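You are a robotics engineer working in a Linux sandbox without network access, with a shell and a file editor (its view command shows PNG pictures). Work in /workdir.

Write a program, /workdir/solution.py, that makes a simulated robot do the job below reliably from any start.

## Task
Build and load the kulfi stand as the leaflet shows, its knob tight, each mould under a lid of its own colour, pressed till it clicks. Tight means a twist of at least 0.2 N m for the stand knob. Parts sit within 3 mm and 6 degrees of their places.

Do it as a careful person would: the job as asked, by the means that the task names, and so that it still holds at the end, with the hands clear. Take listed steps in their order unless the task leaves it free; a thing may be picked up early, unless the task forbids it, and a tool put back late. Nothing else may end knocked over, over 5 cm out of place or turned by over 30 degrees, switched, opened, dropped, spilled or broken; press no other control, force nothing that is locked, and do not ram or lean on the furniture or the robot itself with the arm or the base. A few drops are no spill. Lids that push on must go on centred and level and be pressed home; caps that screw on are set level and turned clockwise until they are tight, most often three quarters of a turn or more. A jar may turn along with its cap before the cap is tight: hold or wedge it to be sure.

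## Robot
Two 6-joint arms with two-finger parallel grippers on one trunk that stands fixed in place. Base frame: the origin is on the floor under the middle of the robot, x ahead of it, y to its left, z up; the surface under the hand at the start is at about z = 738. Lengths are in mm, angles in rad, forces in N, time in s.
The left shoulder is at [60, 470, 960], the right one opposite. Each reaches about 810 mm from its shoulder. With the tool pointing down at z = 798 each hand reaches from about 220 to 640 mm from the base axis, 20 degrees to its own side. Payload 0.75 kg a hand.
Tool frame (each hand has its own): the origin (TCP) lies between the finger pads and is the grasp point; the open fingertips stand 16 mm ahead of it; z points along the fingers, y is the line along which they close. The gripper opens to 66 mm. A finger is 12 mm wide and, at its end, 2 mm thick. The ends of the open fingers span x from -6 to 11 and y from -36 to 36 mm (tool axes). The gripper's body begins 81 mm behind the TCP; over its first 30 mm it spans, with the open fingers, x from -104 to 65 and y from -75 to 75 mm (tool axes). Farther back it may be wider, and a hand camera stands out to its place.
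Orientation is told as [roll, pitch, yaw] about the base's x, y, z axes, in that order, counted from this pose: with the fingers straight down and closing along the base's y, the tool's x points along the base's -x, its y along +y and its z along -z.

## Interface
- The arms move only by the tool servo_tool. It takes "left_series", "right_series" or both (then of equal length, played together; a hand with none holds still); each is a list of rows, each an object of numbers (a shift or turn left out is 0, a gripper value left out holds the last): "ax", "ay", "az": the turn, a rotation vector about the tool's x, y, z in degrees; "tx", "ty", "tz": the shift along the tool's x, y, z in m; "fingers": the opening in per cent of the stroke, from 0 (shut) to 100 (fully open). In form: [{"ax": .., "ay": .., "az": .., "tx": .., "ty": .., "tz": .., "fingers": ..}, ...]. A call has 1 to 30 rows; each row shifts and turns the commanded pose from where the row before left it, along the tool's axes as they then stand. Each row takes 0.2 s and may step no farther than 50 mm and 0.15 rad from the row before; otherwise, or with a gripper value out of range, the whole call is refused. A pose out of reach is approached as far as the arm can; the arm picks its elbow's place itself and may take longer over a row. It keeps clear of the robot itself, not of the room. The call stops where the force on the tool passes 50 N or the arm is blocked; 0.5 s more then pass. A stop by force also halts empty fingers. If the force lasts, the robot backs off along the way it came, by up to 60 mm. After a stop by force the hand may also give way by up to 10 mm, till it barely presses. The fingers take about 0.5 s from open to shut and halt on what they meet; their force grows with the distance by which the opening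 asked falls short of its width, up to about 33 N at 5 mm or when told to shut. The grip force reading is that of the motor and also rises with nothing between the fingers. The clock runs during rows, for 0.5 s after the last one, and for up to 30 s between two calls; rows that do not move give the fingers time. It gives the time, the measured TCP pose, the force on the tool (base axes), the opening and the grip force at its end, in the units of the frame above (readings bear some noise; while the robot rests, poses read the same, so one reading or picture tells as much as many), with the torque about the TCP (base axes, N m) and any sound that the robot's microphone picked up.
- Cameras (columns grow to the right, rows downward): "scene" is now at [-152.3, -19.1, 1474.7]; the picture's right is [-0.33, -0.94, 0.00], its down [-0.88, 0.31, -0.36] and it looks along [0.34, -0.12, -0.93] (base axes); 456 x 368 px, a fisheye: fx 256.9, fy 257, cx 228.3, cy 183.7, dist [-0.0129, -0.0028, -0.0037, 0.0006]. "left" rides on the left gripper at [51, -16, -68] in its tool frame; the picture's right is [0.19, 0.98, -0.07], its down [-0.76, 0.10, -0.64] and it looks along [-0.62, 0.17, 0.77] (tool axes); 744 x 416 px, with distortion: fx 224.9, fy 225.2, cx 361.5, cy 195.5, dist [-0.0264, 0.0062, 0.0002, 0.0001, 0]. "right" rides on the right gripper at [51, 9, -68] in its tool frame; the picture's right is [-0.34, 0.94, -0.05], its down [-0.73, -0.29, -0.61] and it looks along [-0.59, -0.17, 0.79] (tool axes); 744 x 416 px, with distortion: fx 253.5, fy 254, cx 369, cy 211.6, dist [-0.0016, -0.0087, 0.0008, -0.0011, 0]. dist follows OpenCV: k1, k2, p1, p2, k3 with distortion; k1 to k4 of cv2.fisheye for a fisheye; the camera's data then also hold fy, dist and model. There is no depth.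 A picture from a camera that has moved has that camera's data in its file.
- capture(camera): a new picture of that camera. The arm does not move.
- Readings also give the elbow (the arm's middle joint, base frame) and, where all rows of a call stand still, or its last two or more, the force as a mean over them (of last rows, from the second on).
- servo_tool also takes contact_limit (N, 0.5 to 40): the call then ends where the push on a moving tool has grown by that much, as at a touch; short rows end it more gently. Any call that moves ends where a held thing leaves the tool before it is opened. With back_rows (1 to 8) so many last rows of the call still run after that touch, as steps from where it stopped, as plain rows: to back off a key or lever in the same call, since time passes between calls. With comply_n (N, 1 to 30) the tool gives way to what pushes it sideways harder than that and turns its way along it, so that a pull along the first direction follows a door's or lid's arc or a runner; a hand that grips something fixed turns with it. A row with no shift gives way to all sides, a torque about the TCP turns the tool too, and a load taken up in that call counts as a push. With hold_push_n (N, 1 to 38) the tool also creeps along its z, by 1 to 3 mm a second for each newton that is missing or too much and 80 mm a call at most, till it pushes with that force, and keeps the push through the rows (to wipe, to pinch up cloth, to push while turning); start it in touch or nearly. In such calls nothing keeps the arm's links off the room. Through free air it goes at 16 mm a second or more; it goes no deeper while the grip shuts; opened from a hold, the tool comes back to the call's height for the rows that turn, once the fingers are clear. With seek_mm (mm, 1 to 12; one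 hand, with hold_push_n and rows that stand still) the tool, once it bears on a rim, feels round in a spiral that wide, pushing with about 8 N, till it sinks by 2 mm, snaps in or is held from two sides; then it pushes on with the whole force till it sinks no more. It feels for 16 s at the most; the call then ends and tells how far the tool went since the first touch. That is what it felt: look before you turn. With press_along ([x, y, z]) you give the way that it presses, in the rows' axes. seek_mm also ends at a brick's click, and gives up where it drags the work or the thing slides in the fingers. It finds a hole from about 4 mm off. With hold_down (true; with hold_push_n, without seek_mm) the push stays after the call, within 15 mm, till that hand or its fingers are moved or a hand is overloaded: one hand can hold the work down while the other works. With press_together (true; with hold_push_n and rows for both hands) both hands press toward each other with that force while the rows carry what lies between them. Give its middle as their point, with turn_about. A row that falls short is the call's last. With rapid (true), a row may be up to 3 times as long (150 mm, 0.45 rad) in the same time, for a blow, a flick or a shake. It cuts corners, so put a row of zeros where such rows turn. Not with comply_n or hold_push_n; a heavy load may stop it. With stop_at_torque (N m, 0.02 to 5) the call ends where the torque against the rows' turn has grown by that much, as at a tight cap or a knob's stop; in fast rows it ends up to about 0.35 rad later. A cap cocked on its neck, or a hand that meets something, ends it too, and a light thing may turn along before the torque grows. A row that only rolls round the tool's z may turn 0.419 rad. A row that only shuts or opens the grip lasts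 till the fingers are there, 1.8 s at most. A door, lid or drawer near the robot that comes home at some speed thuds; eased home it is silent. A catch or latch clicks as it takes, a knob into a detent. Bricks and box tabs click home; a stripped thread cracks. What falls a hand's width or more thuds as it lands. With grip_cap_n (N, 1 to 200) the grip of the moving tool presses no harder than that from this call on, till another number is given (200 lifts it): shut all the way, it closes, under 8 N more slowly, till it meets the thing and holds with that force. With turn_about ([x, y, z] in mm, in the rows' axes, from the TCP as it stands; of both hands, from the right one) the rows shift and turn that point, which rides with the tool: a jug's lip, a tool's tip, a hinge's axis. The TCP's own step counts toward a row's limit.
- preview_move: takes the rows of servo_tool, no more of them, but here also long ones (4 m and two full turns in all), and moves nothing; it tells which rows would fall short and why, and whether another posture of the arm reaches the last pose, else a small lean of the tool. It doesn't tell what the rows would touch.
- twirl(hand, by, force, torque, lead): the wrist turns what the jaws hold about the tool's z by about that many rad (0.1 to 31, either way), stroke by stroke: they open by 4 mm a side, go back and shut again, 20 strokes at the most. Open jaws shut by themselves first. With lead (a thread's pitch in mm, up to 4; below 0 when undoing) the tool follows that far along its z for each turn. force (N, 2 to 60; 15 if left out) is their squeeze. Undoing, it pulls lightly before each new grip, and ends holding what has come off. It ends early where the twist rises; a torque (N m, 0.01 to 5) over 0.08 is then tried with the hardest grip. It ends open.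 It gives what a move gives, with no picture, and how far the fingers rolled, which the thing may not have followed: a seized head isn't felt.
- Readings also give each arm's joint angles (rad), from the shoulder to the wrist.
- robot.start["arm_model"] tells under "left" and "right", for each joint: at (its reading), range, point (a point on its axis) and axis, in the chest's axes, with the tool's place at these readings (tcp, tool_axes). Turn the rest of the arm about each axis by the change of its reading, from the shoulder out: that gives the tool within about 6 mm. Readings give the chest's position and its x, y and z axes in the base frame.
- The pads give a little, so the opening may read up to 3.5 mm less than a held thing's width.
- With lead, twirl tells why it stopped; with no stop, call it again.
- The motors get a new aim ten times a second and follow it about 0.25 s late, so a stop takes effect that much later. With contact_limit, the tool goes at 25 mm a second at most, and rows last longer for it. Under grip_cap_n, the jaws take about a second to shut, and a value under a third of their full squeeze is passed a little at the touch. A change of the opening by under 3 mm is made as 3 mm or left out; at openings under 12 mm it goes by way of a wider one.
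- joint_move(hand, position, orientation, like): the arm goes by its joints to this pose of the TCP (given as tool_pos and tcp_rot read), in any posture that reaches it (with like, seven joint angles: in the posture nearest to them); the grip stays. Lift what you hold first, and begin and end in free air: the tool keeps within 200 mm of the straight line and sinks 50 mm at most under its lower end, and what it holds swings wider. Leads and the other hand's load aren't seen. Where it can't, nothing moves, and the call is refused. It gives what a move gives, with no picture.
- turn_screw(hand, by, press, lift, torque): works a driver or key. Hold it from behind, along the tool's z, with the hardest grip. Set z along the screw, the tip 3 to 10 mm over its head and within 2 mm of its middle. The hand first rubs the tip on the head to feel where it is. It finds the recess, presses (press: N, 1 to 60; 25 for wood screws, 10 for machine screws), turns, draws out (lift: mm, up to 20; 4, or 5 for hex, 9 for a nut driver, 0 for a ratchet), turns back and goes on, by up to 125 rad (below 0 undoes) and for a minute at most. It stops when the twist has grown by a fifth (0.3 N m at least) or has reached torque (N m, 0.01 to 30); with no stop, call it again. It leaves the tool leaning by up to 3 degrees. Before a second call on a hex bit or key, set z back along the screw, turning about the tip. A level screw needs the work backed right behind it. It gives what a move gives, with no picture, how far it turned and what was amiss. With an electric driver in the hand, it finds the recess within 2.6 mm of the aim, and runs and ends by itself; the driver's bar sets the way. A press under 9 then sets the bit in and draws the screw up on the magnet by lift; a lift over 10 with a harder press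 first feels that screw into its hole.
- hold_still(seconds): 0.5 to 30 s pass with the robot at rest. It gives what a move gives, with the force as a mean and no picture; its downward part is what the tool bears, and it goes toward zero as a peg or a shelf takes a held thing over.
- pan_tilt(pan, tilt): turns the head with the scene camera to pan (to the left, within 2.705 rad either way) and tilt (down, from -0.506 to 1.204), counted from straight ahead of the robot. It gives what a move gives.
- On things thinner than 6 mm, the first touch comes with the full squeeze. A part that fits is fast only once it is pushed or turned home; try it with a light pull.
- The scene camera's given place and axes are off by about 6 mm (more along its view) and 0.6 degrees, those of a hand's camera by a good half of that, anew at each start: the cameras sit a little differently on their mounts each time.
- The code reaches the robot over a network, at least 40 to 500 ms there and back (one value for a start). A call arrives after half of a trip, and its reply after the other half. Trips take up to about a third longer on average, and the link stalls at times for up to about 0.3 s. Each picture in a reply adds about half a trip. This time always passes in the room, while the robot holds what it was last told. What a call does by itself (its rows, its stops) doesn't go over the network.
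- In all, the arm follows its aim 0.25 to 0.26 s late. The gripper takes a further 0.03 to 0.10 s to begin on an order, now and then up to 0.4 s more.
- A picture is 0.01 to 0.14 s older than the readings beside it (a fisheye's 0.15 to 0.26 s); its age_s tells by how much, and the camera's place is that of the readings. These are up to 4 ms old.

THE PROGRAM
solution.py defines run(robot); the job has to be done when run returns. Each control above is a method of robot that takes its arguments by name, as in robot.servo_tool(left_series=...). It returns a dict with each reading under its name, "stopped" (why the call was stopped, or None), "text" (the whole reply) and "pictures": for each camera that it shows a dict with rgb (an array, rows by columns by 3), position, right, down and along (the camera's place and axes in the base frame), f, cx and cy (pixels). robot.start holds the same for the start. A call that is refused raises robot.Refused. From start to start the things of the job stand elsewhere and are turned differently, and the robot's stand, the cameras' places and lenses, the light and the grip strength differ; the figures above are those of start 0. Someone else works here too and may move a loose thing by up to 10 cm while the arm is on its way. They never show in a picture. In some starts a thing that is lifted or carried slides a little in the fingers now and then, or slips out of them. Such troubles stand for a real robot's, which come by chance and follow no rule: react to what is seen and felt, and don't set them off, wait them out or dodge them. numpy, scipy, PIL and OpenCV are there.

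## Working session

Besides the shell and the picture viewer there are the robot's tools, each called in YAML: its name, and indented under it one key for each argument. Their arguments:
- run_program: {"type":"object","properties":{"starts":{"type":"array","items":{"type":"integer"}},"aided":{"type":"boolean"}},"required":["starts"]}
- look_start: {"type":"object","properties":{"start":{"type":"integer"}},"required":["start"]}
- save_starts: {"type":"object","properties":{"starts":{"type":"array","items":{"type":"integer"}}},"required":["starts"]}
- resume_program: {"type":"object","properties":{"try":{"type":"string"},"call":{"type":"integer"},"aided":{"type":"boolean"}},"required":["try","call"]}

Start 0 reads:
time: 0.0
left_tool_pos: [380.4, 288.9, 1081.9]
left_tcp_rot: [0.005, 0.009, -0.002]
left_contact_force: [-0.3, 0.1, 0.4]
left_moment: [0.0, 0.05, -0.01]
left_finger_gap: 66.0
left_finger_force: 0.1
left_joint angles: [0.515, 0.037, 0.0, 1.454, 0.0, 1.662, 0.513]
left_elbow: [121.9, 434.9, 1258.1]
right_tool_pos: [343.1, -86.5, 1004.5]
right_tcp_rot: [-0.012, 0.009, 0.0]
right_contact_force: [-0.2, 0.1, -0.1]
right_moment: [0.0, -0.01, -0.03]
right_finger_gap: 66.0
right_finger_force: 0.1
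right_joint angles: [0.935, 0.433, 0.0, 1.148, 0.0, 1.574, 0.934]
right_elbow: [167.0, -325.0, 1207.2]
chest position: [0.1, 0.1, 959.9]
chest axes: [[1.0, -0.0004, 0.0], [0.0004, 1.0, 0.0], [0.0, 0.0, 1.0]]
head pan, tilt: [-0.337, 1.201]
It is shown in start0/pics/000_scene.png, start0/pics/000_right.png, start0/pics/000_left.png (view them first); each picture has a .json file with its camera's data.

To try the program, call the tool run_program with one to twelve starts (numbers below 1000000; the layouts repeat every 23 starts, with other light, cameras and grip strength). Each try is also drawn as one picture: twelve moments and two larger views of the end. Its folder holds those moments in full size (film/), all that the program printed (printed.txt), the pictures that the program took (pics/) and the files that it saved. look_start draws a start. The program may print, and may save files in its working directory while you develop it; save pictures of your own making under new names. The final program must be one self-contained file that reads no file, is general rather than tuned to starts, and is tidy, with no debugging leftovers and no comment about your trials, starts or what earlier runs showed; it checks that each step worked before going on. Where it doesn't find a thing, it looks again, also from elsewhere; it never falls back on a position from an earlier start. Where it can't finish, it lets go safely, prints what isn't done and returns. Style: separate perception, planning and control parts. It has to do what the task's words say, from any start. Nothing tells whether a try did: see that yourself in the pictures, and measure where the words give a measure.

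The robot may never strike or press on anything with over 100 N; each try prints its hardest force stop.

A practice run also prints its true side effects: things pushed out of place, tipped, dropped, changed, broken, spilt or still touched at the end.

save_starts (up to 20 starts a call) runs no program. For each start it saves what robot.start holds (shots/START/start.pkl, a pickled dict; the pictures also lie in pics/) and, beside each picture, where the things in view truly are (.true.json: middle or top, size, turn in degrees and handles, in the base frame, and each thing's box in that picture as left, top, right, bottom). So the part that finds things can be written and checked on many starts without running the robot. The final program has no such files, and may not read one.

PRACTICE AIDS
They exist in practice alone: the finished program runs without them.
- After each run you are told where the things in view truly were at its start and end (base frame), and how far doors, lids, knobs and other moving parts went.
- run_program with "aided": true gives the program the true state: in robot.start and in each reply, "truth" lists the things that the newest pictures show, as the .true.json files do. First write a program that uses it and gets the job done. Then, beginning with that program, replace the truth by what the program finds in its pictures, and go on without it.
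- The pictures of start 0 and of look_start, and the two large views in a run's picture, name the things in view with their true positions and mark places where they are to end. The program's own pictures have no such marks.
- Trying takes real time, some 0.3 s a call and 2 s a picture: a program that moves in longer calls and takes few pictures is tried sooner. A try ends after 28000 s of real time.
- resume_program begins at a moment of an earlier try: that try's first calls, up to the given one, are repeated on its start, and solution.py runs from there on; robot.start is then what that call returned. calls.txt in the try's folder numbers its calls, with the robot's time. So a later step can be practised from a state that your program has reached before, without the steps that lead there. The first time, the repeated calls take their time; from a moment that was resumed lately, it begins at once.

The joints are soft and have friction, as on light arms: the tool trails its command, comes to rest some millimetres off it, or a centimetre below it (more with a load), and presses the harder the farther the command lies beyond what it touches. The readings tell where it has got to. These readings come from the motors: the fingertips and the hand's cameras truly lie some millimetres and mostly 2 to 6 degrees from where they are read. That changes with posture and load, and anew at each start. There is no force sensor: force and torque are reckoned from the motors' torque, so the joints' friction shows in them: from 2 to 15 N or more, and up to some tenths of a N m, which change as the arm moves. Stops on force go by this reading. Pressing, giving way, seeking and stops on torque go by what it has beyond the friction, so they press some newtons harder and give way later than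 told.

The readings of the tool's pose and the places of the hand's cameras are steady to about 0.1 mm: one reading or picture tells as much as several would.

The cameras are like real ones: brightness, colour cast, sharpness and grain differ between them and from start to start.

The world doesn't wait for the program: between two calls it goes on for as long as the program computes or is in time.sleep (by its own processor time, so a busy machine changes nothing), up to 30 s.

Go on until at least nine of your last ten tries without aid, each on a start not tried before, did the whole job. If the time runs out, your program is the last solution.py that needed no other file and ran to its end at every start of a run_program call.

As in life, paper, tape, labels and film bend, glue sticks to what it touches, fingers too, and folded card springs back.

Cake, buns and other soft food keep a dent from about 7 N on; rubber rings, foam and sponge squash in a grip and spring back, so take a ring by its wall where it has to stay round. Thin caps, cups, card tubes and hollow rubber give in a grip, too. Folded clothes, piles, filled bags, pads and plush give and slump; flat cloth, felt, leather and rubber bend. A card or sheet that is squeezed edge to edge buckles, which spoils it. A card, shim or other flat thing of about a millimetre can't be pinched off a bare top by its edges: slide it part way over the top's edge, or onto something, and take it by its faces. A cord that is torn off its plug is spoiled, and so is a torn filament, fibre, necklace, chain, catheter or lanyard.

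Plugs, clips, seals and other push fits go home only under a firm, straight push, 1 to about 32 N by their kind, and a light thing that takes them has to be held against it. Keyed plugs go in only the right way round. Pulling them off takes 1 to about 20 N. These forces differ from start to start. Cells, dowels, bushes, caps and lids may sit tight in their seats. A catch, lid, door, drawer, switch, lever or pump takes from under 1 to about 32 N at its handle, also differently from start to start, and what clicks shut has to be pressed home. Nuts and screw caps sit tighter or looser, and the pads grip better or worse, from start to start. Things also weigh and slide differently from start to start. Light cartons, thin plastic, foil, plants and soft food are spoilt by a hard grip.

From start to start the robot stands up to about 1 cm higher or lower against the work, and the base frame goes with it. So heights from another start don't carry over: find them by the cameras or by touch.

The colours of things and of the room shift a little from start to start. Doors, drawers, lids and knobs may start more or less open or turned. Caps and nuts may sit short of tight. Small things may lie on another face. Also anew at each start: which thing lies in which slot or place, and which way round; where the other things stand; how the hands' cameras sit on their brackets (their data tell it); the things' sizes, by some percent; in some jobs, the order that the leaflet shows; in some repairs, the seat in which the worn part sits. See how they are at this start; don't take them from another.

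```bash
cd /workdir; ls -laR . | head -50; cat start0/pics/*.json; nproc; free -g; python3 -c "import cv2, scipy, numpy, sys; print(cv2.__version__, scipy.__version__, numpy.__version__, sys.version)"
```

```text
.:
total 16
drwxr-xr-x  4 agent agent 4096 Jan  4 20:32 .
drwxr-xr-x 22 root  root  4096 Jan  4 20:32 ..
drwxr-xr-x  2 agent agent 4096 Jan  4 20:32 pics
drwxr-xr-x  3 agent agent 4096 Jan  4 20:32 start0

./pics:
total 8
drwxr-xr-x 2 agent agent 4096 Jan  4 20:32 .
drwxr-xr-x 4 agent agent 4096 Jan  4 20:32 ..

./start0:
total 12
drwxr-xr-x 3 agent agent 4096 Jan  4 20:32 .
drwxr-xr-x 4 agent agent 4096 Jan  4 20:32 ..
drwxr-xr-x 2 agent agent 4096 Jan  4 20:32 pics

./start0/pics:
total 1096
drwxr-xr-x 2 agent agent   4096 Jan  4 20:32 .
drwxr-xr-x 3 agent agent   4096 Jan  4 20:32 ..
-rw-r--r-- 1 agent agent    273 Jan  1  1970 000_left.json
-rw-r--r-- 1 agent agent 450220 Jan  1  1970 000_left.png
-rw-r--r-- 1 agent agent    275 Jan  1  1970 000_right.json
-rw-r--r-- 1 agent agent 411041 Jan  1  1970 000_right.png
-rw-r--r-- 1 agent agent    274 Jan  1  1970 000_scene.json
-rw-r--r-- 1 agent agent 237149 Jan  1  1970 000_scene.png
{"position": [330.4, 272.1, 1150.6], "right": [-0.1875, 0.9793, 0.0765], "down": [0.7685, 0.0977, 0.6323], "along": [0.6117, 0.1774, -0.7709], "f": 224.9, "cx": 361.5, "cy": 195.5, "fy": 225.2, "dist": [-0.0264, 0.0062, 0.0002, 0.0001, 0], "model": "radial", "age_s": 0.03}{"position": [294.4, -76.4, 1072.3], "right": [0.3351, 0.9415, 0.0351], "down": [0.7402, -0.2862, 0.6085], "along": [0.583, -0.1778, -0.7928], "f": 253.5, "cx": 369.0, "cy": 211.6, "fy": 254.0, "dist": [-0.0016, -0.0087, 0.0008, -0.0011, 0], "model": "radial", "age_s": 0.02}{"position": [-152.3, -19.1, 1474.7], "right": [-0.3308, -0.9437, 0.0], "down": [-0.8796,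 0.3084, -0.3624], "along": [0.342, -0.1199, -0.932], "f": 256.9, "cx": 228.3, "cy": 183.7, "fy": 257.0, "dist": [-0.0129, -0.0028, -0.0037, 0.0006], "model": "fisheye", "age_s": 0.226}2
               total        used        free      shared  buff/cache   available
Mem:               3           0           3           0           0           3
Swap:              0           0           0
4.12.0 1.16.1 2.3.5 3.13.15 (main, Aug  5 2026, 12:25:43) [GCC 15.3.0]
```

View /workdir/start0/pics/000_scene.png

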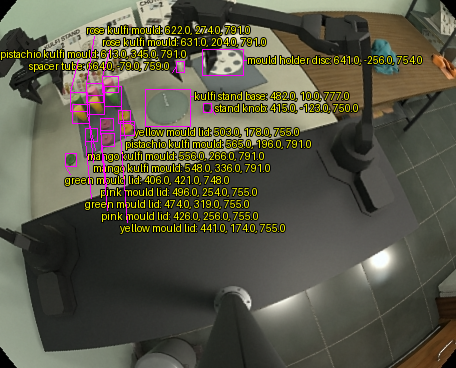

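View /workdir/start0/pics/000_right.png

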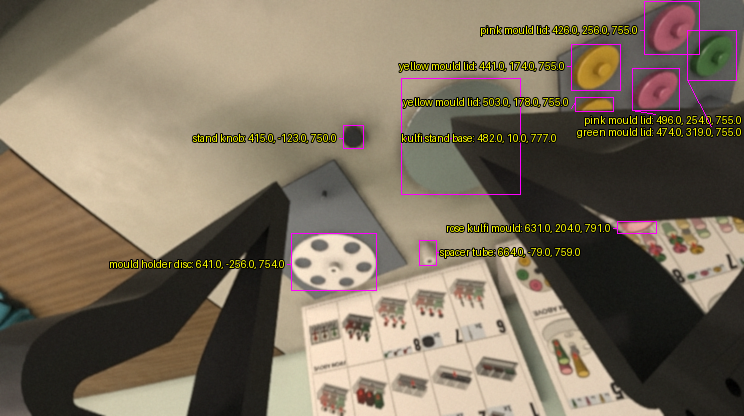

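View /workdir/start0/pics/000_left.png

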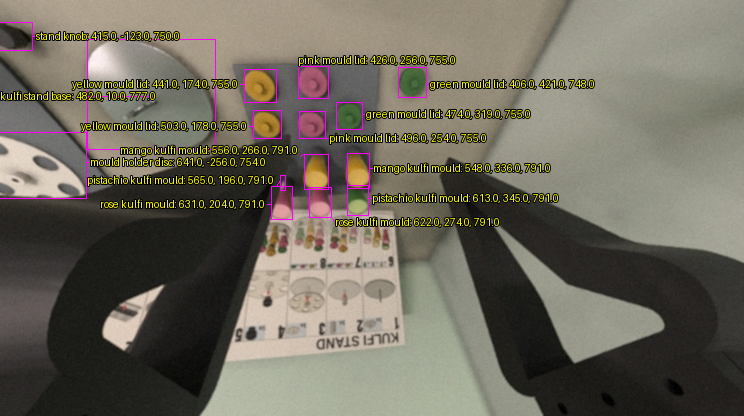

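save_starts:
  starts: [0,1,2,3,4,5,6,7,8,9,10,11]

```text
shots/0: start.pkl, pics/000_scene.true.json, pics/000_right.true.json, pics/000_left.true.json
shots/1: start.pkl, pics/000_scene.true.json, pics/000_right.true.json, pics/000_left.true.json
shots/2: start.pkl, pics/000_scene.true.json, pics/000_right.true.json, pics/000_left.true.json
shots/3: start.pkl, pics/000_scene.true.json, pics/000_right.true.json, pics/000_left.true.json
shots/4: start.pkl, pics/000_scene.true.json, pics/000_right.true.json, pics/000_left.true.json
shots/5: start.pkl, pics/000_scene.true.json, pics/000_right.true.json, pics/000_left.true.json
shots/6: start.pkl, pics/000_scene.true.json, pics/000_right.true.json, pics/000_left.true.json
shots/7: start.pkl, pics/000_scene.true.json, pics/000_right.true.json, pics/000_left.true.json
shots/8: start.pkl, pics/000_scene.true.json, pics/000_right.true.json, pics/000_left.true.json
shots/9: start.pkl, pics/000_scene.true.json, pics/000_right.true.json, pics/000_left.true.json
shots/10: start.pkl, pics/000_scene.true.json, pics/000_right.true.json, pics/000_left.true.json
shots/11: start.pkl, pics/000_scene.true.json, pics/000_right.true.json, pics/000_left.true.json
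```

look_start:
  start: 1

```text
time: 0.0
left_tool_pos: [374.0, 394.9, 1072.4]
left_tcp_rot: [0.002, 0.014, 0.0]
left_contact_force: [-0.2, 0.5, 0.2]
left_moment: [-0.04, 0.01, 0.03]
left_finger_gap: 66.0
left_finger_force: 0.1
left_joint angles: [0.234, -0.112, 0.0, 1.656, 0.002, 1.609, 0.234]
left_elbow: [84.9, 464.1, 1265.0]
right_tool_pos: [289.5, -24.6, 1052.9]
right_tcp_rot: [-0.014, 0.007, 0.002]
right_contact_force: [-0.7, -1.6, -1.2]
right_moment: [0.03, -0.03, 0.03]
right_finger_gap: 66.0
right_finger_force: 0.0
right_joint angles: [1.094, 0.574, 0.0, 0.749, 0.0, 1.833, 1.093]
right_elbow: [157.8, -280.9, 1178.9]
chest position: [-0.1, -0.0, 960.0]
chest axes: [[1.0, 0.0004, 0.0], [-0.0004, 1.0, 0.0], [0.0, 0.0, 1.0]]
head pan, tilt: [-0.161, 0.991]
pictures: runs/002_start1/pics/000_scene.png, runs/002_start1/pics/000_right.png, runs/002_start1/pics/000_left.png
```

```bash
cd /workdir; ls -R shots/0 runs; cat shots/0/pics/000_scene.true.json; python3 -c "
import pickle
d=pickle.load(open('shots/0/start.pkl','rb'))
for k,v in d.items():
    if k=='pictures':
        for c,p in v.items(): print(c,{a:(b if a!='rgb' else b.shape) for a,b in p.items()})
    else: print(repr(k),repr(v))
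"
```

```text
runs:
002_start1

runs/002_start1:
pics

runs/002_start1/pics:
000_left.json
000_left.png
000_right.json
000_right.png
000_scene.json
000_scene.png

shots/0:
pics
start.pkl

shots/0/pics:
000_left.json
000_left.png
000_left.true.json
000_right.json
000_right.png
000_right.true.json
000_scene.json
000_scene.png
000_scene.true.json
{"time_s": 0.0, "things": [{"name": "kulfi stand base", "centre": [482.0, 10.0, 777.0], "size": [162.0, 162.0, 79.0], "yaw": -87.0, "tilt": 0, "foot_top_z": [738.0, 817.0], "box": [145, 89, 190, 126]}, {"name": "spacer tube", "centre": [664.0, -79.0, 759.0], "size": [21.0, 21.0, 42.0], "yaw": -166.0, "tilt": 0, "foot_top_z": [738.0, 780.0], "box": [176, 61, 184, 72]}, {"name": "mould holder disc", "centre": [641.0, -256.0, 754.0], "size": [162.0, 162.0, 17.0], "yaw": 1.0, "tilt": 0, "foot_top_z": [745.0, 762.0], "box": [202, 49, 243, 75]}, {"name": "pistachio kulfi mould", "centre": [613.0, 345.0, 791.0], "size": [40.0, 40.0, 92.0], "yaw": 40.0, "tilt": 0, "foot_top_z": [745.0, 837.0], "box": [70, 92, 87, 111]}, {"name": "rose kulfi mould", "centre": [631.0, 204.0, 791.0], "size": [40.0, 40.0, 92.0], "yaw": -66.0, "tilt": 0, "foot_top_z": [745.0, 837.0], "box": [102, 76, 118, 92]}, {"name": "mango kulfi mould", "centre": [556.0, 266.0, 791.0], "size": [40.0, 40.0, 92.0], "yaw": -63.0, "tilt": 0, "foot_top_z": [745.0, 837.0], "box": [87, 95, 104, 114]}, {"name": "pistachio kulfi mould", "centre": [565.0, 196.0, 791.0], "size": [40.0, 40.0, 92.0], "yaw": -18.0, "tilt": 0, "foot_top_z": [745.0, 837.0], "box": [104, 86, 121, 106]}, {"name": "rose kulfi mould", "centre": [622.0, 274.0, 791.0], "size": [40.0, 40.0, 92.0], "yaw": -121.0, "tilt": 0, "foot_top_z": [745.0, 837.0], "box": [86, 83, 103, 102]}, {"name": "mango kulfi mould", "centre":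 [548.0, 336.0, 791.0], "size": [40.0, 40.0, 92.0], "yaw": -171.0, "tilt": 0, "foot_top_z": [745.0, 837.0], "box": [72, 104, 89, 123]}, {"name": "stand knob", "centre": [415.0, -123.0, 750.0], "size": [26.0, 26.0, 25.0], "yaw": -39.0, "tilt": 0, "foot_top_z": [738.0, 762.0], "box": [203, 103, 211, 112]}, {"name": "green mould lid", "centre": [406.0, 421.0, 748.0], "size": [46.0, 46.0, 20.0], "yaw": -169.0, "tilt": 0, "foot_top_z": [738.0, 758.0], "box": [65, 153, 76, 166]}, {"name": "pink mould lid", "centre": [496.0, 254.0, 755.0], "size": [46.0, 46.0, 20.0], "yaw": 100.0, "tilt": 0, "foot_top_z": [745.0, 765.0], "box": [100, 118, 113, 130]}, {"name": "yellow mould lid", "centre": [503.0, 178.0, 755.0], "size": [46.0, 46.0, 20.0], "yaw": 56.0, "tilt": 0, "foot_top_z": [745.0, 765.0], "box": [118, 110, 130, 123]}, {"name": "green mould lid", "centre": [474.0, 319.0, 755.0], "size": [46.0, 46.0, 20.0], "yaw": -90.0, "tilt": 0, "foot_top_z": [745.0, 765.0], "box": [85, 128, 97, 141]}, {"name": "pink mould lid", "centre": [426.0, 256.0, 755.0], "size": [46.0, 46.0, 20.0], "yaw": 102.0, "tilt": 0, "foot_top_z": [745.0, 765.0], "box": [101, 133, 114, 146]}, {"name": "yellow mould lid", "centre": [441.0, 174.0, 755.0], "size": [46.0, 46.0, 20.0], "yaw": -7.0, "tilt": 0, "foot_top_z": [745.0, 765.0], "box": [120, 121, 134, 135]}]}'stopped' None
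'text' 'time: 0.0\nleft_tool_pos: [380.4, 288.9, 1081.9]\nleft_tcp_rot: [0.005, 0.009, -0.002]\nleft_contact_force: [-0.3, 0.1, 0.4]\nleft_moment: [0.0, 0.05, -0.01]\nleft_finger_gap: 66.0\nleft_finger_force: 0.1\nleft_joint angles: [0.515, 0.037, 0.0, 1.454, 0.0, 1.662, 0.513]\nleft_elbow: [121.9, 434.9, 1258.1]\nright_tool_pos: [343.1, -86.5, 1004.5]\nright_tcp_rot: [-0.012, 0.009, 0.0]\nright_contact_force: [-0.2, 0.1, -0.1]\nright_moment: [0.0, -0.01, -0.03]\nright_finger_gap: 66.0\nright_finger_force: 0.1\nright_joint angles: [0.935, 0.433, 0.0, 1.148, 0.0, 1.574, 0.934]\nright_elbow: [167.0, -325.0, 1207.2]\nchest position: [0.1, 0.1, 959.9]\nchest axes: [[1.0, -0.0004, 0.0], [0.0004, 1.0, 0.0], [0.0, 0.0, 1.0]]\nhead pan, tilt: [-0.337, 1.201]'
'time' 0.0
'left_tool_pos' [380.4, 288.9, 1081.9]
'left_tcp_rot' [0.005, 0.009, -0.002]
'left_contact_force' [-0.3, 0.1, 0.4]
'left_moment' [0.0, 0.05, -0.01]
'left_finger_gap' 66.0
'left_finger_force' 0.1
'left_joint angles' [0.515, 0.037, 0.0, 1.454, 0.0, 1.662, 0.513]
'left_elbow' [121.9, 434.9, 1258.1]
'right_tool_pos' [343.1, -86.5, 1004.5]
'right_tcp_rot' [-0.012, 0.009, 0.0]
'right_contact_force' [-0.2, 0.1, -0.1]
'right_moment' [0.0, -0.01, -0.03]
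'right_finger_gap' 66.0
'right_finger_force' 0.1
'right_joint angles' [0.935, 0.433, 0.0, 1.148, 0.0, 1.574, 0.934]
'right_elbow' [167.0, -325.0, 1207.2]
'chest position' [0.1, 0.1, 959.9]
'chest axes' [[1.0, -0.0004, 0.0], [0.0004, 1.0, 0.0], [0.0, 0.0, 1.0]]
'head pan, tilt' [-0.337, 1.201]
scene {'position': array([-152.3,  -19.1, 1474.7]), 'right': array([-0.3308, -0.9437,  0.    ]), 'down': array([-0.8796,  0.3084, -0.3624]), 'along': array([ 0.342 , -0.1199, -0.932 ]), 'f': 256.9, 'cx': 228.3, 'cy': 183.7, 'fy': 257.0, 'dist': array([-0.0129, -0.0028, -0.0037,  0.0006]), 'model': 'fisheye', 'age_s': 0.226, 'rgb': (368, 456, 3)}
right {'position': array([ 294.4,  -76.4, 1072.3]), 'right': array([0.3351, 0.9415, 0.0351]), 'down': array([ 0.7402, -0.2862,  0.6085]), 'along': array([ 0.583 , -0.1778, -0.7928]), 'f': 253.5, 'cx': 369.0, 'cy': 211.6, 'fy': 254.0, 'dist': array([-0.0016, -0.0087,  0.0008, -0.0011,  0.    ]), 'model': 'radial', 'age_s': 0.02, 'rgb': (416, 744, 3)}
left {'position': array([ 330.4,  272.1, 1150.6]), 'right': array([-0.1875,  0.9793,  0.0765]), 'down': array([0.7685, 0.0977, 0.6323]), 'along': array([ 0.6117,  0.1774, -0.7709]), 'f': 224.9, 'cx': 361.5, 'cy': 195.5, 'fy': 225.2, 'dist': array([-0.0264,  0.0062,  0.0002,  0.0001,  0.    ]), 'model': 'radial', 'age_s': 0.03, 'rgb': (416, 744, 3)}
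'arm_model' {'left': {'at': [0.51452, 0.03735, 0.0, 1.45368, -0.00035, 1.66173, 0.51295], 'range': [[-3.05433, 3.05433], [-1.81514, 1.22173], [0.0, 0.0], [0.03491, 3.10669], [-3.05433, 3.05433], [-1.8326, 2.19911], [-3.05433, 3.05433]], 'point': [[60.0, 470.0, -48.1], [60.0, 470.0, 0.0], [60.0, 470.0, 0.0], [121.5, 435.2, 297.6], [295.1, 337.1, 313.5], [381.9, 288.0, 321.5], [380.9, 288.6, 216.7]], 'axis': [[0.0, 0.0, -1.0], [0.4921, 0.8705, 0.0], [0.0, 0.0, 0.0], [0.4921, 0.8705, 0.0], [-0.8678, 0.4905, -0.0797], [0.4921, 0.8705, 0.0003], [0.0095, -0.0057, 0.9999]], 'slides': [False, False, False, False, False, False, False], 'tcp': [380.0, 289.2, 121.8], 'tool_axes': [[-1.0, 0.0007, 0.0087], [0.0007, 1.0, 0.0057], [-0.0087, 0.0057, -0.9999]]}, 'right': {'at': [0.93515, 0.43249, 0.0, 1.14895, 0.00035, 1.57481, 0.93393], 'range': [[-3.05433, 3.05433], [-1.81514, 1.22173], [0.0, 0.0], [0.03491, 3.10669], [-3.05433, 3.05433], [-1.8326, 2.19911], [-3.05433, 3.05433]], 'point': [[60.0, -470.0, -48.0], [60.0, -470.0, 0.0], [60.0, -470.0, 0.0], [166.7, -325.3, 247.4], [285.5, -164.4, 245.3], [344.8, -83.9, 244.3], [343.9, -85.1, 139.5]], 'axis': [[0.0, 0.0, 1.0], [-0.8047, 0.5937, 0.0], [0.0, 0.0, 0.0], [-0.8047, 0.5937, 0.0], [0.5937, 0.8046, -0.0105], [-0.8047, 0.5937, 0.0004], [-0.0089, -0.0115, -0.9999]], 'slides': [False, False, False, False, False, False, False], 'tcp': [343.1, -86.2, 44.5], 'tool_axes': [[-1.0, -0.0005, 0.0082], [-0.0005, 0.9999, -0.0115], [-0.0081, -0.0115, -0.9999]]}}
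```

View /workdir/runs/002_start1/pics/000_scene.png

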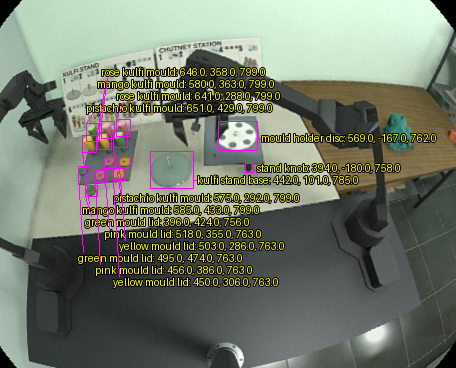

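save_starts:
  starts: [12,13,14,15,16,17,18,19,20,21,22,23,24,25,26,27,28,29,30,31]

```text
shots/12: start.pkl, pics/000_scene.true.json, pics/000_right.true.json, pics/000_left.true.json
shots/13: start.pkl, pics/000_scene.true.json, pics/000_right.true.json, pics/000_left.true.json
shots/14: start.pkl, pics/000_scene.true.json, pics/000_right.true.json, pics/000_left.true.json
shots/15: start.pkl, pics/000_scene.true.json, pics/000_right.true.json, pics/000_left.true.json
shots/16: start.pkl, pics/000_scene.true.json, pics/000_right.true.json, pics/000_left.true.json
shots/17: start.pkl, pics/000_scene.true.json, pics/000_right.true.json, pics/000_left.true.json
shots/18: start.pkl, pics/000_scene.true.json, pics/000_right.true.json, pics/000_left.true.json
shots/19: start.pkl, pics/000_scene.true.json, pics/000_right.true.json, pics/000_left.true.json
shots/20: start.pkl, pics/000_scene.true.json, pics/000_right.true.json, pics/000_left.true.json
shots/21: start.pkl, pics/000_scene.true.json, pics/000_right.true.json, pics/000_left.true.json
shots/22: start.pkl, pics/000_scene.true.json, pics/000_right.true.json, pics/000_left.true.json
shots/23: start.pkl, pics/000_scene.true.json, pics/000_right.true.json, pics/000_left.true.json
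shots/24: start.pkl, pics/000_scene.true.json, pics/000_right.true.json, pics/000_left.true.json
shots/25: start.pkl, pics/000_scene.true.json, pics/000_right.true.json, pics/000_left.true.json
shots/26: start.pkl, pics/000_scene.true.json, pics/000_right.true.json, pics/000_left.true.json
shots/27: start.pkl, pics/000_scene.true.json, pics/000_right.true.json, pics/000_left.true.json
shots/28: start.pkl, pics/000_scene.true.json, pics/000_right.true.json, pics/000_left.true.json
shots/29: start.pkl, pics/000_scene.true.json, pics/000_right.true.json, pics/000_left.true.json
shots/30: start.pkl, pics/000_scene.true.json, pics/000_right.true.json, pics/000_left.true.json
shots/31: start.pkl, pics/000_scene.true.json, pics/000_right.true.json, pics/000_left.true.json
```

```bash
cd /workdir; cat > tab.py <<'E'
import json,glob,pickle,sys
for s in range(32):
    th={}
    for c in ['scene','left','right']:
        for t in json.load(open(f'shots/{s}/pics/000_{c}.true.json'))['things']:
            th[(t['name'],tuple(t['centre']))]=t
    d=pickle.load(open(f'shots/{s}/start.pkl','rb'))
    print('==',s,len(th),d['left_tool_pos'],d['right_tool_pos'],d['head pan, tilt'])
    for k,t in th.items():
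        if 'mould lid' in k[0] or 'kulfi mould' in k[0]: continue
        print('   ',t['name'],t['centre'],t['size'],t['yaw'],t['tilt'],t['foot_top_z'], {a:b for a,b in t.items() if a not in('name','centre','size','yaw','tilt','foot_top_z','box')})
    print('    M',[(k[0][:4],)+tuple(int(x) for x in k[1][:2]) for k in th if 'kulfi mould' in k[0]], set((tuple(t['size']),t['tilt'],tuple(t['foot_top_z'])) for k,t in th.items() if 'kulfi mould' in k[0]))
    print('    L',[(k[0][:4],)+tuple(int(x) for x in k[1]) for k in th if 'mould lid' in k[0]], set((tuple(t['size']),t['tilt']) for k,t in th.items() if 'mould lid' in k[0]))
E
python3 tab.py | cut -c1-260 | head -120
```

```text
== 0 16 [380.4, 288.9, 1081.9] [343.1, -86.5, 1004.5] [-0.337, 1.201]
    kulfi stand base [482.0, 10.0, 777.0] [162.0, 162.0, 79.0] -87.0 0 [738.0, 817.0] {}
    spacer tube [664.0, -79.0, 759.0] [21.0, 21.0, 42.0] -166.0 0 [738.0, 780.0] {}
    mould holder disc [641.0, -256.0, 754.0] [162.0, 162.0, 17.0] 1.0 0 [745.0, 762.0] {}
    stand knob [415.0, -123.0, 750.0] [26.0, 26.0, 25.0] -39.0 0 [738.0, 762.0] {}
    M [('pist', 613, 345), ('rose', 631, 204), ('mang', 556, 266), ('pist', 565, 196), ('rose', 622, 274), ('mang', 548, 336)] {((40.0, 40.0, 92.0), 0, (745.0, 837.0))}
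    L [('gree', 406, 421, 748), ('pink', 496, 254, 755), ('yell', 503, 178, 755), ('gree', 474, 319, 755), ('pink', 426, 256, 755), ('yell', 441, 174, 755)] {((46.0, 46.0, 20.0), 0)}
== 1 16 [374.0, 394.9, 1072.4] [289.5, -24.6, 1052.9] [-0.161, 0.991]
    kulfi stand base [442.0, 101.0, 785.0] [162.0, 162.0, 79.0] -78.0 0 [745.0, 825.0] {}
    spacer tube [613.0, -3.0, 767.0] [21.0, 21.0, 42.0] 129.0 0 [745.0, 788.0] {}
    mould holder disc [569.0, -167.0, 762.0] [162.0, 162.0, 17.0] 97.0 0 [753.0, 770.0] {}
    stand knob [394.0, -180.0, 758.0] [26.0, 26.0, 25.0] -166.0 0 [746.0, 770.0] {}
    M [('pist', 651, 429), ('rose', 641, 288), ('mang', 580, 363), ('pist', 575, 292), ('rose', 646, 358), ('mang', 585, 433)] {((40.0, 40.0, 91.0), 0, (753.0, 844.0))}
    L [('gree', 396, 424, 756), ('pink', 518, 355, 763), ('yell', 503, 286, 763), ('gree', 495, 474, 763), ('pink', 456, 386, 763), ('yell', 450, 306, 763)] {((46.0, 46.0, 20.0), 0)}
== 2 16 [410.5, 277.1, 1040.5] [281.4, -71.0, 1083.2] [0.169, 1.075]
    kulfi stand base [514.0, 40.0, 774.0] [169.0, 169.0, 83.0] 157.0 0 [732.0, 815.0] {}
    spacer tube [446.0, -331.0, 762.0] [22.0, 22.0, 44.0] 9.0 0 [740.0, 785.0] {}
    mould holder disc [599.0, -227.0, 749.0] [169.0, 169.0, 18.0] 105.0 0 [740.0, 758.0] {}
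    stand knob [472.0, -234.0, 753.0] [28.0, 28.0, 26.0] -162.0 0 [740.0, 766.0] {}
    M [('pist', 664, 333), ('rose', 650, 185), ('mang', 588, 266), ('pist', 581, 192), ('rose', 657, 259), ('mang', 595, 339)] {((41.0, 41.0, 96.0), 0, (740.0, 836.0))}
    L [('gree', 440, 350, 751), ('pink', 529, 275, 751), ('yell', 519, 198, 751), ('gree', 518, 340, 751), ('pink', 452, 281, 751), ('yell', 445, 212, 751)] {((48.0, 48.0, 21.0), 0)}
== 3 16 [346.2, 234.6, 1091.4] [352.0, -38.4, 1020.1] [0.119, 0.808]
    kulfi stand base [590.0, 19.0, 788.0] [175.0, 175.0, 85.0] 13.0 0 [745.0, 831.0] {}
    spacer tube [398.0, -179.0, 776.0] [22.0, 22.0, 46.0] -178.0 0 [754.0, 799.0] {}
    mould holder disc [573.0, -322.0, 763.0] [174.0, 174.0, 18.0] 119.0 0 [754.0, 772.0] {}
    stand knob [376.0, -300.0, 767.0] [28.0, 28.0, 26.0] 16.0 0 [754.0, 780.0] {}
    M [('mang', 566, 262), ('rose', 652, 203), ('pist', 618, 352), ('mang', 549, 337), ('rose', 635, 278), ('pist', 582, 188)] {((43.0, 43.0, 99.0), 0, (754.0, 852.0))}
    L [('yell', 486, 151, 764), ('pink', 494, 254, 764), ('gree', 431, 389, 756), ('yell', 392, 170, 761), ('pink', 434, 218, 764), ('gree', 485, 326, 764)] {((49.0, 49.0, 22.0), 11), ((49.0, 49.0, 22.0), 0)}
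== 4 16 [393.6, 415.3, 1017.6] [352.3, -32.5, 973.8] [0.539, 0.648]
    kulfi stand base [529.0, 83.0, 785.0] [165.0, 165.0, 81.0] -99.0 0 [745.0, 825.0] {}
    spacer tube [451.0, -130.0, 774.0] [21.0, 21.0, 43.0] 123.0 0 [752.0, 795.0] {}
    mould holder disc [594.0, -151.0, 761.0] [165.0, 165.0, 17.0] -48.0 0 [752.0, 770.0] {}
    stand knob [443.0, -237.0, 765.0] [27.0, 27.0, 25.0] 121.0 0 [752.0, 777.0] {}
    M [('pist', 662, 438), ('rose', 668, 294), ('mang', 598, 363), ('pist', 601, 291), ('rose', 665, 366), ('mang', 595, 435)] {((40.0, 40.0, 93.0), 0, (752.0, 845.0))}
    L [('gree', 460, 489, 759), ('pink', 528, 371, 763), ('yell', 534, 294, 763), ('gree', 524, 443, 763), ('pink', 463, 355, 763), ('yell', 459, 278, 763)] {((47.0, 47.0, 21.0), 0), ((47.0, 47.0, 21.0), 12)}
== 5 16 [397.8, 347.0, 1028.3] [285.6, -54.0, 1066.5] [-0.166, 0.817]
    kulfi stand base [572.0, 3.0, 785.0] [168.0, 168.0, 82.0] 89.0 0 [744.0, 826.0] {}
    spacer tube [449.0, -349.0, 774.0] [21.0, 21.0, 44.0] 158.0 0 [752.0, 796.0] {}
    mould holder disc [585.0, -240.0, 761.0] [168.0, 168.0, 18.0] -176.0 0 [752.0, 769.0] {}
    stand knob [430.0, -181.0, 764.0] [27.0, 27.0, 25.0] -105.0 0 [752.0, 777.0] {}
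    M [('rose', 623, 220), ('mang', 554, 291), ('pist', 621, 366), ('rose', 622, 293), ('mang', 552, 365), ('pist', 555, 218)] {((41.0, 41.0, 95.0), 0, (752.0, 846.0))}
    L [('pink', 491, 283, 762), ('yell', 491, 214, 762), ('gree', 418, 367, 762), ('pink', 426, 292, 762), ('yell', 407, 151, 759), ('gree', 479, 375, 762)] {((47.0, 47.0, 21.0), 0), ((47.0, 47.0, 21.0), 11)}
== 6 16 [424.1, 219.2, 978.2] [349.2, -54.7, 977.9] [-0.339, 0.555]
    kulfi stand base [465.0, -22.0, 786.0] [174.0, 174.0, 85.0] -116.0 0 [744.0, 829.0] {}
    spacer tube [379.0, -365.0, 775.0] [22.0, 22.0, 46.0] 157.0 0 [752.0, 797.0] {}
    mould holder disc [508.0, -281.0, 761.0] [174.0, 174.0, 18.0] 71.0 0 [752.0, 770.0] {}
    stand knob [378.0, -223.0, 765.0] [28.0, 28.0, 26.0] -10.0 0 [752.0, 778.0] {}
    M [('pist', 640, 315), ('rose', 641, 163), ('mang', 570, 239), ('pist', 570, 163), ('rose', 641, 239), ('mang', 569, 315)] {((43.0, 43.0, 98.0), 0, (752.0, 850.0))}
    L [('gree', 408, 343, 762), ('pink', 490, 228, 763), ('yell', 505, 155, 763), ('gree', 519, 359, 763), ('pink', 426, 234, 763), ('yell', 422, 167, 763)] {((49.0, 49.0, 22.0), 19), ((49.0, 49.0, 22.0), 0)}
== 7 16 [325.2, 263.6, 1070.4] [343.1, -84.4, 977.3] [-0.188, 0.826]
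    kulfi stand base [547.0, 27.0, 783.0] [184.0, 184.0, 90.0] -102.0 0 [739.0, 828.0] {}
    spacer tube [615.0, -140.0, 771.0] [23.0, 23.0, 48.0] -123.0 0 [747.0, 795.0] {}
    mould holder disc [611.0, -301.0, 757.0] [183.0, 183.0, 19.0] 103.0 0 [747.0, 766.0] {}
    stand knob [429.0, -335.0, 761.0] [30.0, 30.0, 28.0] 24.0 0 [747.0, 775.0] {}
    M [('pist', 690, 375), ('mang', 606, 304), ('rose', 671, 216), ('pist', 597, 225), ('mang', 616, 384), ('rose', 680, 295)] {((45.0, 45.0, 104.0), 0, (747.0, 851.0))}
    L [('gree', 443, 417, 759), ('yell', 527, 237, 759), ('pink', 524, 301, 759), ('gree', 534, 389, 759), ('yell', 442, 242, 759), ('pink', 457, 310, 759)] {((52.0, 52.0, 23.0), 0)}
== 8 16 [346.1, 235.6, 1075.5] [348.4, -60.8, 970.1] [0.26, 1.114]
    kulfi stand base [537.0, 30.0, 780.0] [170.0, 170.0, 83.0] -79.0 0 [739.0, 822.0] {}
    spacer tube [448.0, -187.0, 761.0] [22.0, 22.0, 45.0] -40.0 0 [739.0, 783.0] {}
    mould holder disc [654.0, -305.0, 755.0] [170.0, 170.0, 18.0] -115.0 0 [747.0, 764.0] {}
    stand knob [504.0, -298.0, 759.0] [28.0, 28.0, 26.0] 43.0 0 [747.0, 772.0] {}
    M [('mang', 621, 259), ('rose', 687, 181), ('pist', 694, 330), ('mang', 625, 333), ('rose', 691, 255), ('pist', 618, 184)] {((42.0, 42.0, 96.0), 0, (747.0, 843.0))}
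    L [('yell', 546, 194, 757), ('pink', 557, 268, 757), ('gree', 466, 402, 753), ('yell', 479, 191, 757), ('pink', 470, 305, 757), ('gree', 552, 400, 754)] {((48.0, 48.0, 21.0), 11), ((48.0, 48.0, 21.0), 0)}
== 9 16 [370.5, 256.5, 1074.4] [344.5, -79.3, 974.2] [-0.044, 0.524]
    kulfi stand base [470.0, 22.0, 786.0] [160.0, 160.0, 78.0] -99.0 0 [747.0, 825.0] {}
    spacer tube [438.0, -325.0, 775.0] [20.0, 20.0, 42.0] -62.0 0 [754.0, 796.0] {}
    mould holder disc [553.0, -266.0, 763.0] [159.0, 159.0, 17.0] 160.0 0 [754.0, 771.0] {}
    stand knob [379.0, -231.0, 766.0] [26.0, 26.0, 24.0] -69.0 0 [754.0, 778.0] {}
    M [('pist', 634, 346), ('mang', 559, 287), ('rose', 613, 208), ('pist', 549, 218), ('mang', 570, 355), ('rose', 623, 277)] {((39.0, 39.0, 90.0), 0, (754.0, 844.0))}
    L [('gree', 399, 376, 761), ('yell', 494, 229, 764), ('pink', 490, 287, 764), ('gree', 496, 357, 764), ('yell', 405, 180, 761), ('pink', 429, 304, 764)] {((45.0, 45.0, 20.0), 11), ((45.0, 45.0, 20.0), 0)}
== 10 16 [404.2, 254.3, 1048.3] [288.2, -33.5, 1051.8] [0.372, 0.508]
    kulfi stand base [514.0, 14.0, 790.0] [177.0, 177.0, 86.0] -90.0 0 [747.0, 833.0] {}
    spacer tube [454.0, -347.0, 778.0] [23.0, 23.0, 46.0] 70.0 0 [755.0, 801.0] {}
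    mould holder disc [562.0, -268.0, 764.0] [176.0, 176.0, 19.0] 121.0 0 [755.0, 773.0] {}
    stand knob [380.0, -233.0, 768.0] [29.0, 29.0, 27.0] -68.0 0 [755.0, 782.0] {}
    M [('pist', 649, 349), ('mang', 577, 272), ('rose', 649, 195), ('pist', 577, 195), ('mang', 577, 349), ('rose', 649, 272)] {((43.0, 43.0, 100.0), 0, (755.0, 855.0))}
    L [('gree', 439, 368, 766), ('yell', 477, 168, 766), ('pink', 517, 277, 766), ('gree', 510, 339, 766), ('yell', 396, 209, 763), ('pink', 438, 279, 766)] {((50.0, 50.0, 22.0), 14), ((50.0, 50.0, 22.0), 0)}
== 11 16 [434.8, 353.8, 1038.7] [352.6, -23.8, 963.3] [-0.127, 1.143]
    kulfi stand base [423.0, 17.0, 772.0] [173.0, 173.0, 85.0] -24.0 0 [730.0, 815.0] {}
    spacer tube [445.0, -284.0, 761.0] [22.0, 22.0, 45.0] 36.0 0 [738.0, 783.0] {}
    mould holder disc [577.0, -292.0, 747.0] [173.0, 173.0, 18.0] -136.0 0 [738.0, 756.0] {}
    stand knob [394.0, -302.0, 751.0] [28.0, 28.0, 26.0] 0.0 0 [738.0, 764.0] {}
    M [('mang', 619, 242), ('rose', 691, 168), ('pist', 687, 319), ('mang', 617, 318), ('rose', 689, 244), ('pist', 620, 166)] {((42.0, 42.0, 98.0), 0, (738.0, 836.0))}
    L [('yell', 560, 155, 749), ('pink', 543, 226, 749), ('gree', 455, 348, 747), ('yell', 483, 155, 749), ('pink', 438, 259, 746), ('gree', 550, 324, 749)] {((49.0, 49.0, 22.0), 15), ((49.0, 49.0, 22.0), 0), ((49.0, 49.0, 22.0), 13)}
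== 12 16 [336.8, 371.8, 1068.4] [353.8, -3.8, 984.9] [0.093, 1.049]
    kulfi stand base [480.0, 103.0, 793.0] [184.0, 184.0, 90.0] -61.0 0 [748.0, 837.0] {}
    spacer tube [458.0, -117.0, 780.0] [23.0, 23.0, 48.0] 38.0 0 [756.0, 804.0] {}
    mould holder disc [628.0, -136.0, 766.0] [183.0, 183.0, 19.0] 5.0 0 [756.0, 775.0] {}
    stand knob [441.0, -178.0, 770.0] [30.0, 30.0, 28.0] -148.0 0 [756.0, 784.0] {}
    M [('pist', 635, 443), ('rose', 621, 284), ('mang', 554, 370), ('pist', 547, 290), ('rose', 628, 364), ('mang', 561, 450)] {((45.0, 45.0, 104.0), 0, (756.0, 860.0))}
    L [('gree', 408, 512, 766), ('pink', 488, 378, 768), ('yell', 470, 309, 768), ('gree', 496, 446, 768), ('pink', 412, 369, 768), ('yell', 400, 293, 768)] {((52.0, 52.0, 23.0), 16), ((52.0, 52.0, 23.0), 0)}
== 13 16 [327.3, 261.4, 1097.6] [351.1, -46.1, 980.9] [-0.204, 0.777]
    kulfi stand base [479.0, 14.0, 790.0] [169.0, 169.0, 82.0] -87.0 0 [749.0, 832.0] {}
    spacer tube [443.0, -228.0, 779.0] [22.0, 22.0, 44.0] -97.0 0 [757.0, 801.0] {}
    mould holder disc [575.0, -335.0, 766.0] [168.0, 168.0, 18.0] -40.0 0 [757.0, 775.0] {}
    stand knob [393.0, -307.0, 770.0] [27.0, 27.0, 25.0] 172.0 0 [757.0, 783.0] {}
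    M [('rose', 628, 163), ('mang', 581, 252), ('pist', 667, 305), ('rose', 647, 234), ('mang', 601, 323), ('pist', 562, 181)] {((41.0, 41.0, 95.0), 0, (757.0, 852.0))}
    L [('pink', 522, 278, 768), ('yell', 496, 212, 768), ('gree', 421, 393, 760), ('pink', 459, 289, 768), ('yell', 436, 222, 768), ('gree', 543, 343, 768)] {((48.0, 48.0, 21.0), 0)}
== 14 16 [358.6, 374.6, 1095.3] [289.2, 11.7, 968.7] [0.499, 1.112]
    kulfi stand base [490.0, 130.0, 777.0] [177.0, 177.0, 86.0] -104.0 0 [733.0, 820.0] {}
    spacer tube [445.0, -87.0, 765.0] [23.0, 23.0, 46.0] -160.0 0 [742.0, 788.0] {}
    mould holder disc [554.0, -119.0, 751.0] [176.0, 176.0, 18.0] 161.0 0 [742.0, 760.0] {}
    stand knob [429.0, -171.0, 755.0] [29.0, 29.0, 27.0] -100.0 0 [742.0, 768.0] {}
    M [('mang', 545, 382), ('pist', 596, 474), ('rose', 633, 325), ('mang', 526, 457), ('pist', 564, 308), ('rose', 615, 400)] {((43.0, 43.0, 100.0), 0, (742.0, 841.0))}
    L [('yell', 494, 297, 753), ('gree', 398, 434, 753), ('pink', 483, 370, 753), ('yell', 423, 260, 753), ('gree', 468, 437, 753), ('pink', 410, 340, 753)] {((50.0, 50.0, 22.0), 0)}
== 15 16 [421.3, 392.7, 1069.4] [350.2, -51.5, 1005.4] [0.284, 0.831]
    kulfi stand base [485.0, 25.0, 777.0] [161.0, 161.0, 79.0] -88.0 0 [737.0, 816.0] {}
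    spacer tube [518.0, -145.0, 766.0] [21.0, 21.0, 42.0] -25.0 0 [745.0, 787.0] {}
    mould holder disc [640.0, -249.0, 753.0] [161.0, 161.0, 17.0] 11.0 0 [745.0, 761.0] {}
    stand knob [490.0, -189.0, 757.0] [26.0, 26.0, 24.0] -1.0 0 [745.0, 769.0] {}
    M [('pist', 660, 392), ('mang', 606, 312), ('rose', 682, 253), ('pist', 617, 243), ('mang', 595, 382), ('rose', 671, 323)] {((39.0, 39.0, 91.0), 0, (745.0, 836.0))}
    L [('gree', 439, 395, 752), ('yell', 553, 240, 755), ('pink', 543, 309, 755), ('gree', 530, 365, 755), ('yell', 496, 230, 755), ('pink', 476, 289, 755)] {((46.0, 46.0, 20.0), 0), ((46.0, 46.0, 20.0), 13)}
== 16 16 [361.0, 339.9, 1097.3] [289.4, -22.4, 1039.8] [0.37, 0.653]
    kulfi stand base [442.0, 77.0, 786.0] [184.0, 184.0, 90.0] 7.0 0 [740.0, 831.0] {}
    spacer tube [427.0, -92.0, 773.0] [24.0, 24.0, 48.0] -128.0 0 [749.0, 797.0] {}
    mould holder disc [601.0, -317.0, 759.0] [184.0, 184.0, 19.0] 135.0 0 [749.0, 768.0] {}
    stand knob [404.0, -177.0, 763.0] [30.0, 30.0, 28.0] -168.0 0 [749.0, 777.0] {}
    M [('pist', 651, 407), ('mang', 577, 325), ('rose', 653, 246), ('pist', 578, 245), ('mang', 576, 406), ('rose', 652, 326)] {((45.0, 45.0, 104.0), 0, (749.0, 853.0))}
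    L [('gree', 431, 422, 761), ('yell', 508, 253, 761), ('pink', 515, 329, 761), ('gree', 509, 405, 761), ('yell', 405, 247, 761), ('pink', 425, 311, 761)] {((52.0, 52.0, 23.0), 0)}
== 17 16 [351.5, 339.8, 1043.9] [353.7, -13.5, 986.1] [0.131, 0.733]
```

```bash
cd /workdir; mkdir -p v; cat > mont.py <<'E'
import sys,cv2,numpy as np
# usage: mont.py out cols scale files...
out,cols,sc=sys.argv[1],int(sys.argv[2]),float(sys.argv[3])
ims=[]
for f in sys.argv[4:]:
    crop=None
    if ':' in f:
        f,c=f.split(':'); crop=[int(x) for x in c.split(',')]
    im=cv2.imread(f)
    if crop: im=im[crop[1]:crop[3],crop[0]:crop[2]]
    im=cv2.resize(im,None,fx=sc,fy=sc,interpolation=cv2.INTER_CUBIC if sc>1 else cv2.INTER_AREA)
    cv2.putText(im,'/'.join(f.split('/')[-3:]).replace('/pics','').replace('.png',''),(3,12),0,0.4,(0,255,255),1)
    ims.append(im)
h=max(i.shape[0] for i in ims);w=max(i.shape[1] for i in ims)
rows=(len(ims)+cols-1)//cols
M=np.zeros((rows*h,cols*w,3),np.uint8)
for k,i in enumerate(ims):
    r,c=divmod(k,cols);M[r*h:r*h+i.shape[0],c*w:c*w+i.shape[1]]=i
cv2.imwrite(out,M)
E
python3 mont.py v/a.png 2 2 shots/{3,4,9,16}/pics/000_scene.png; python3 mont.py v/b.png 2 1.2 shots/{3,4,9}/pics/000_{left,right}.png
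```

```text
(no output)
```

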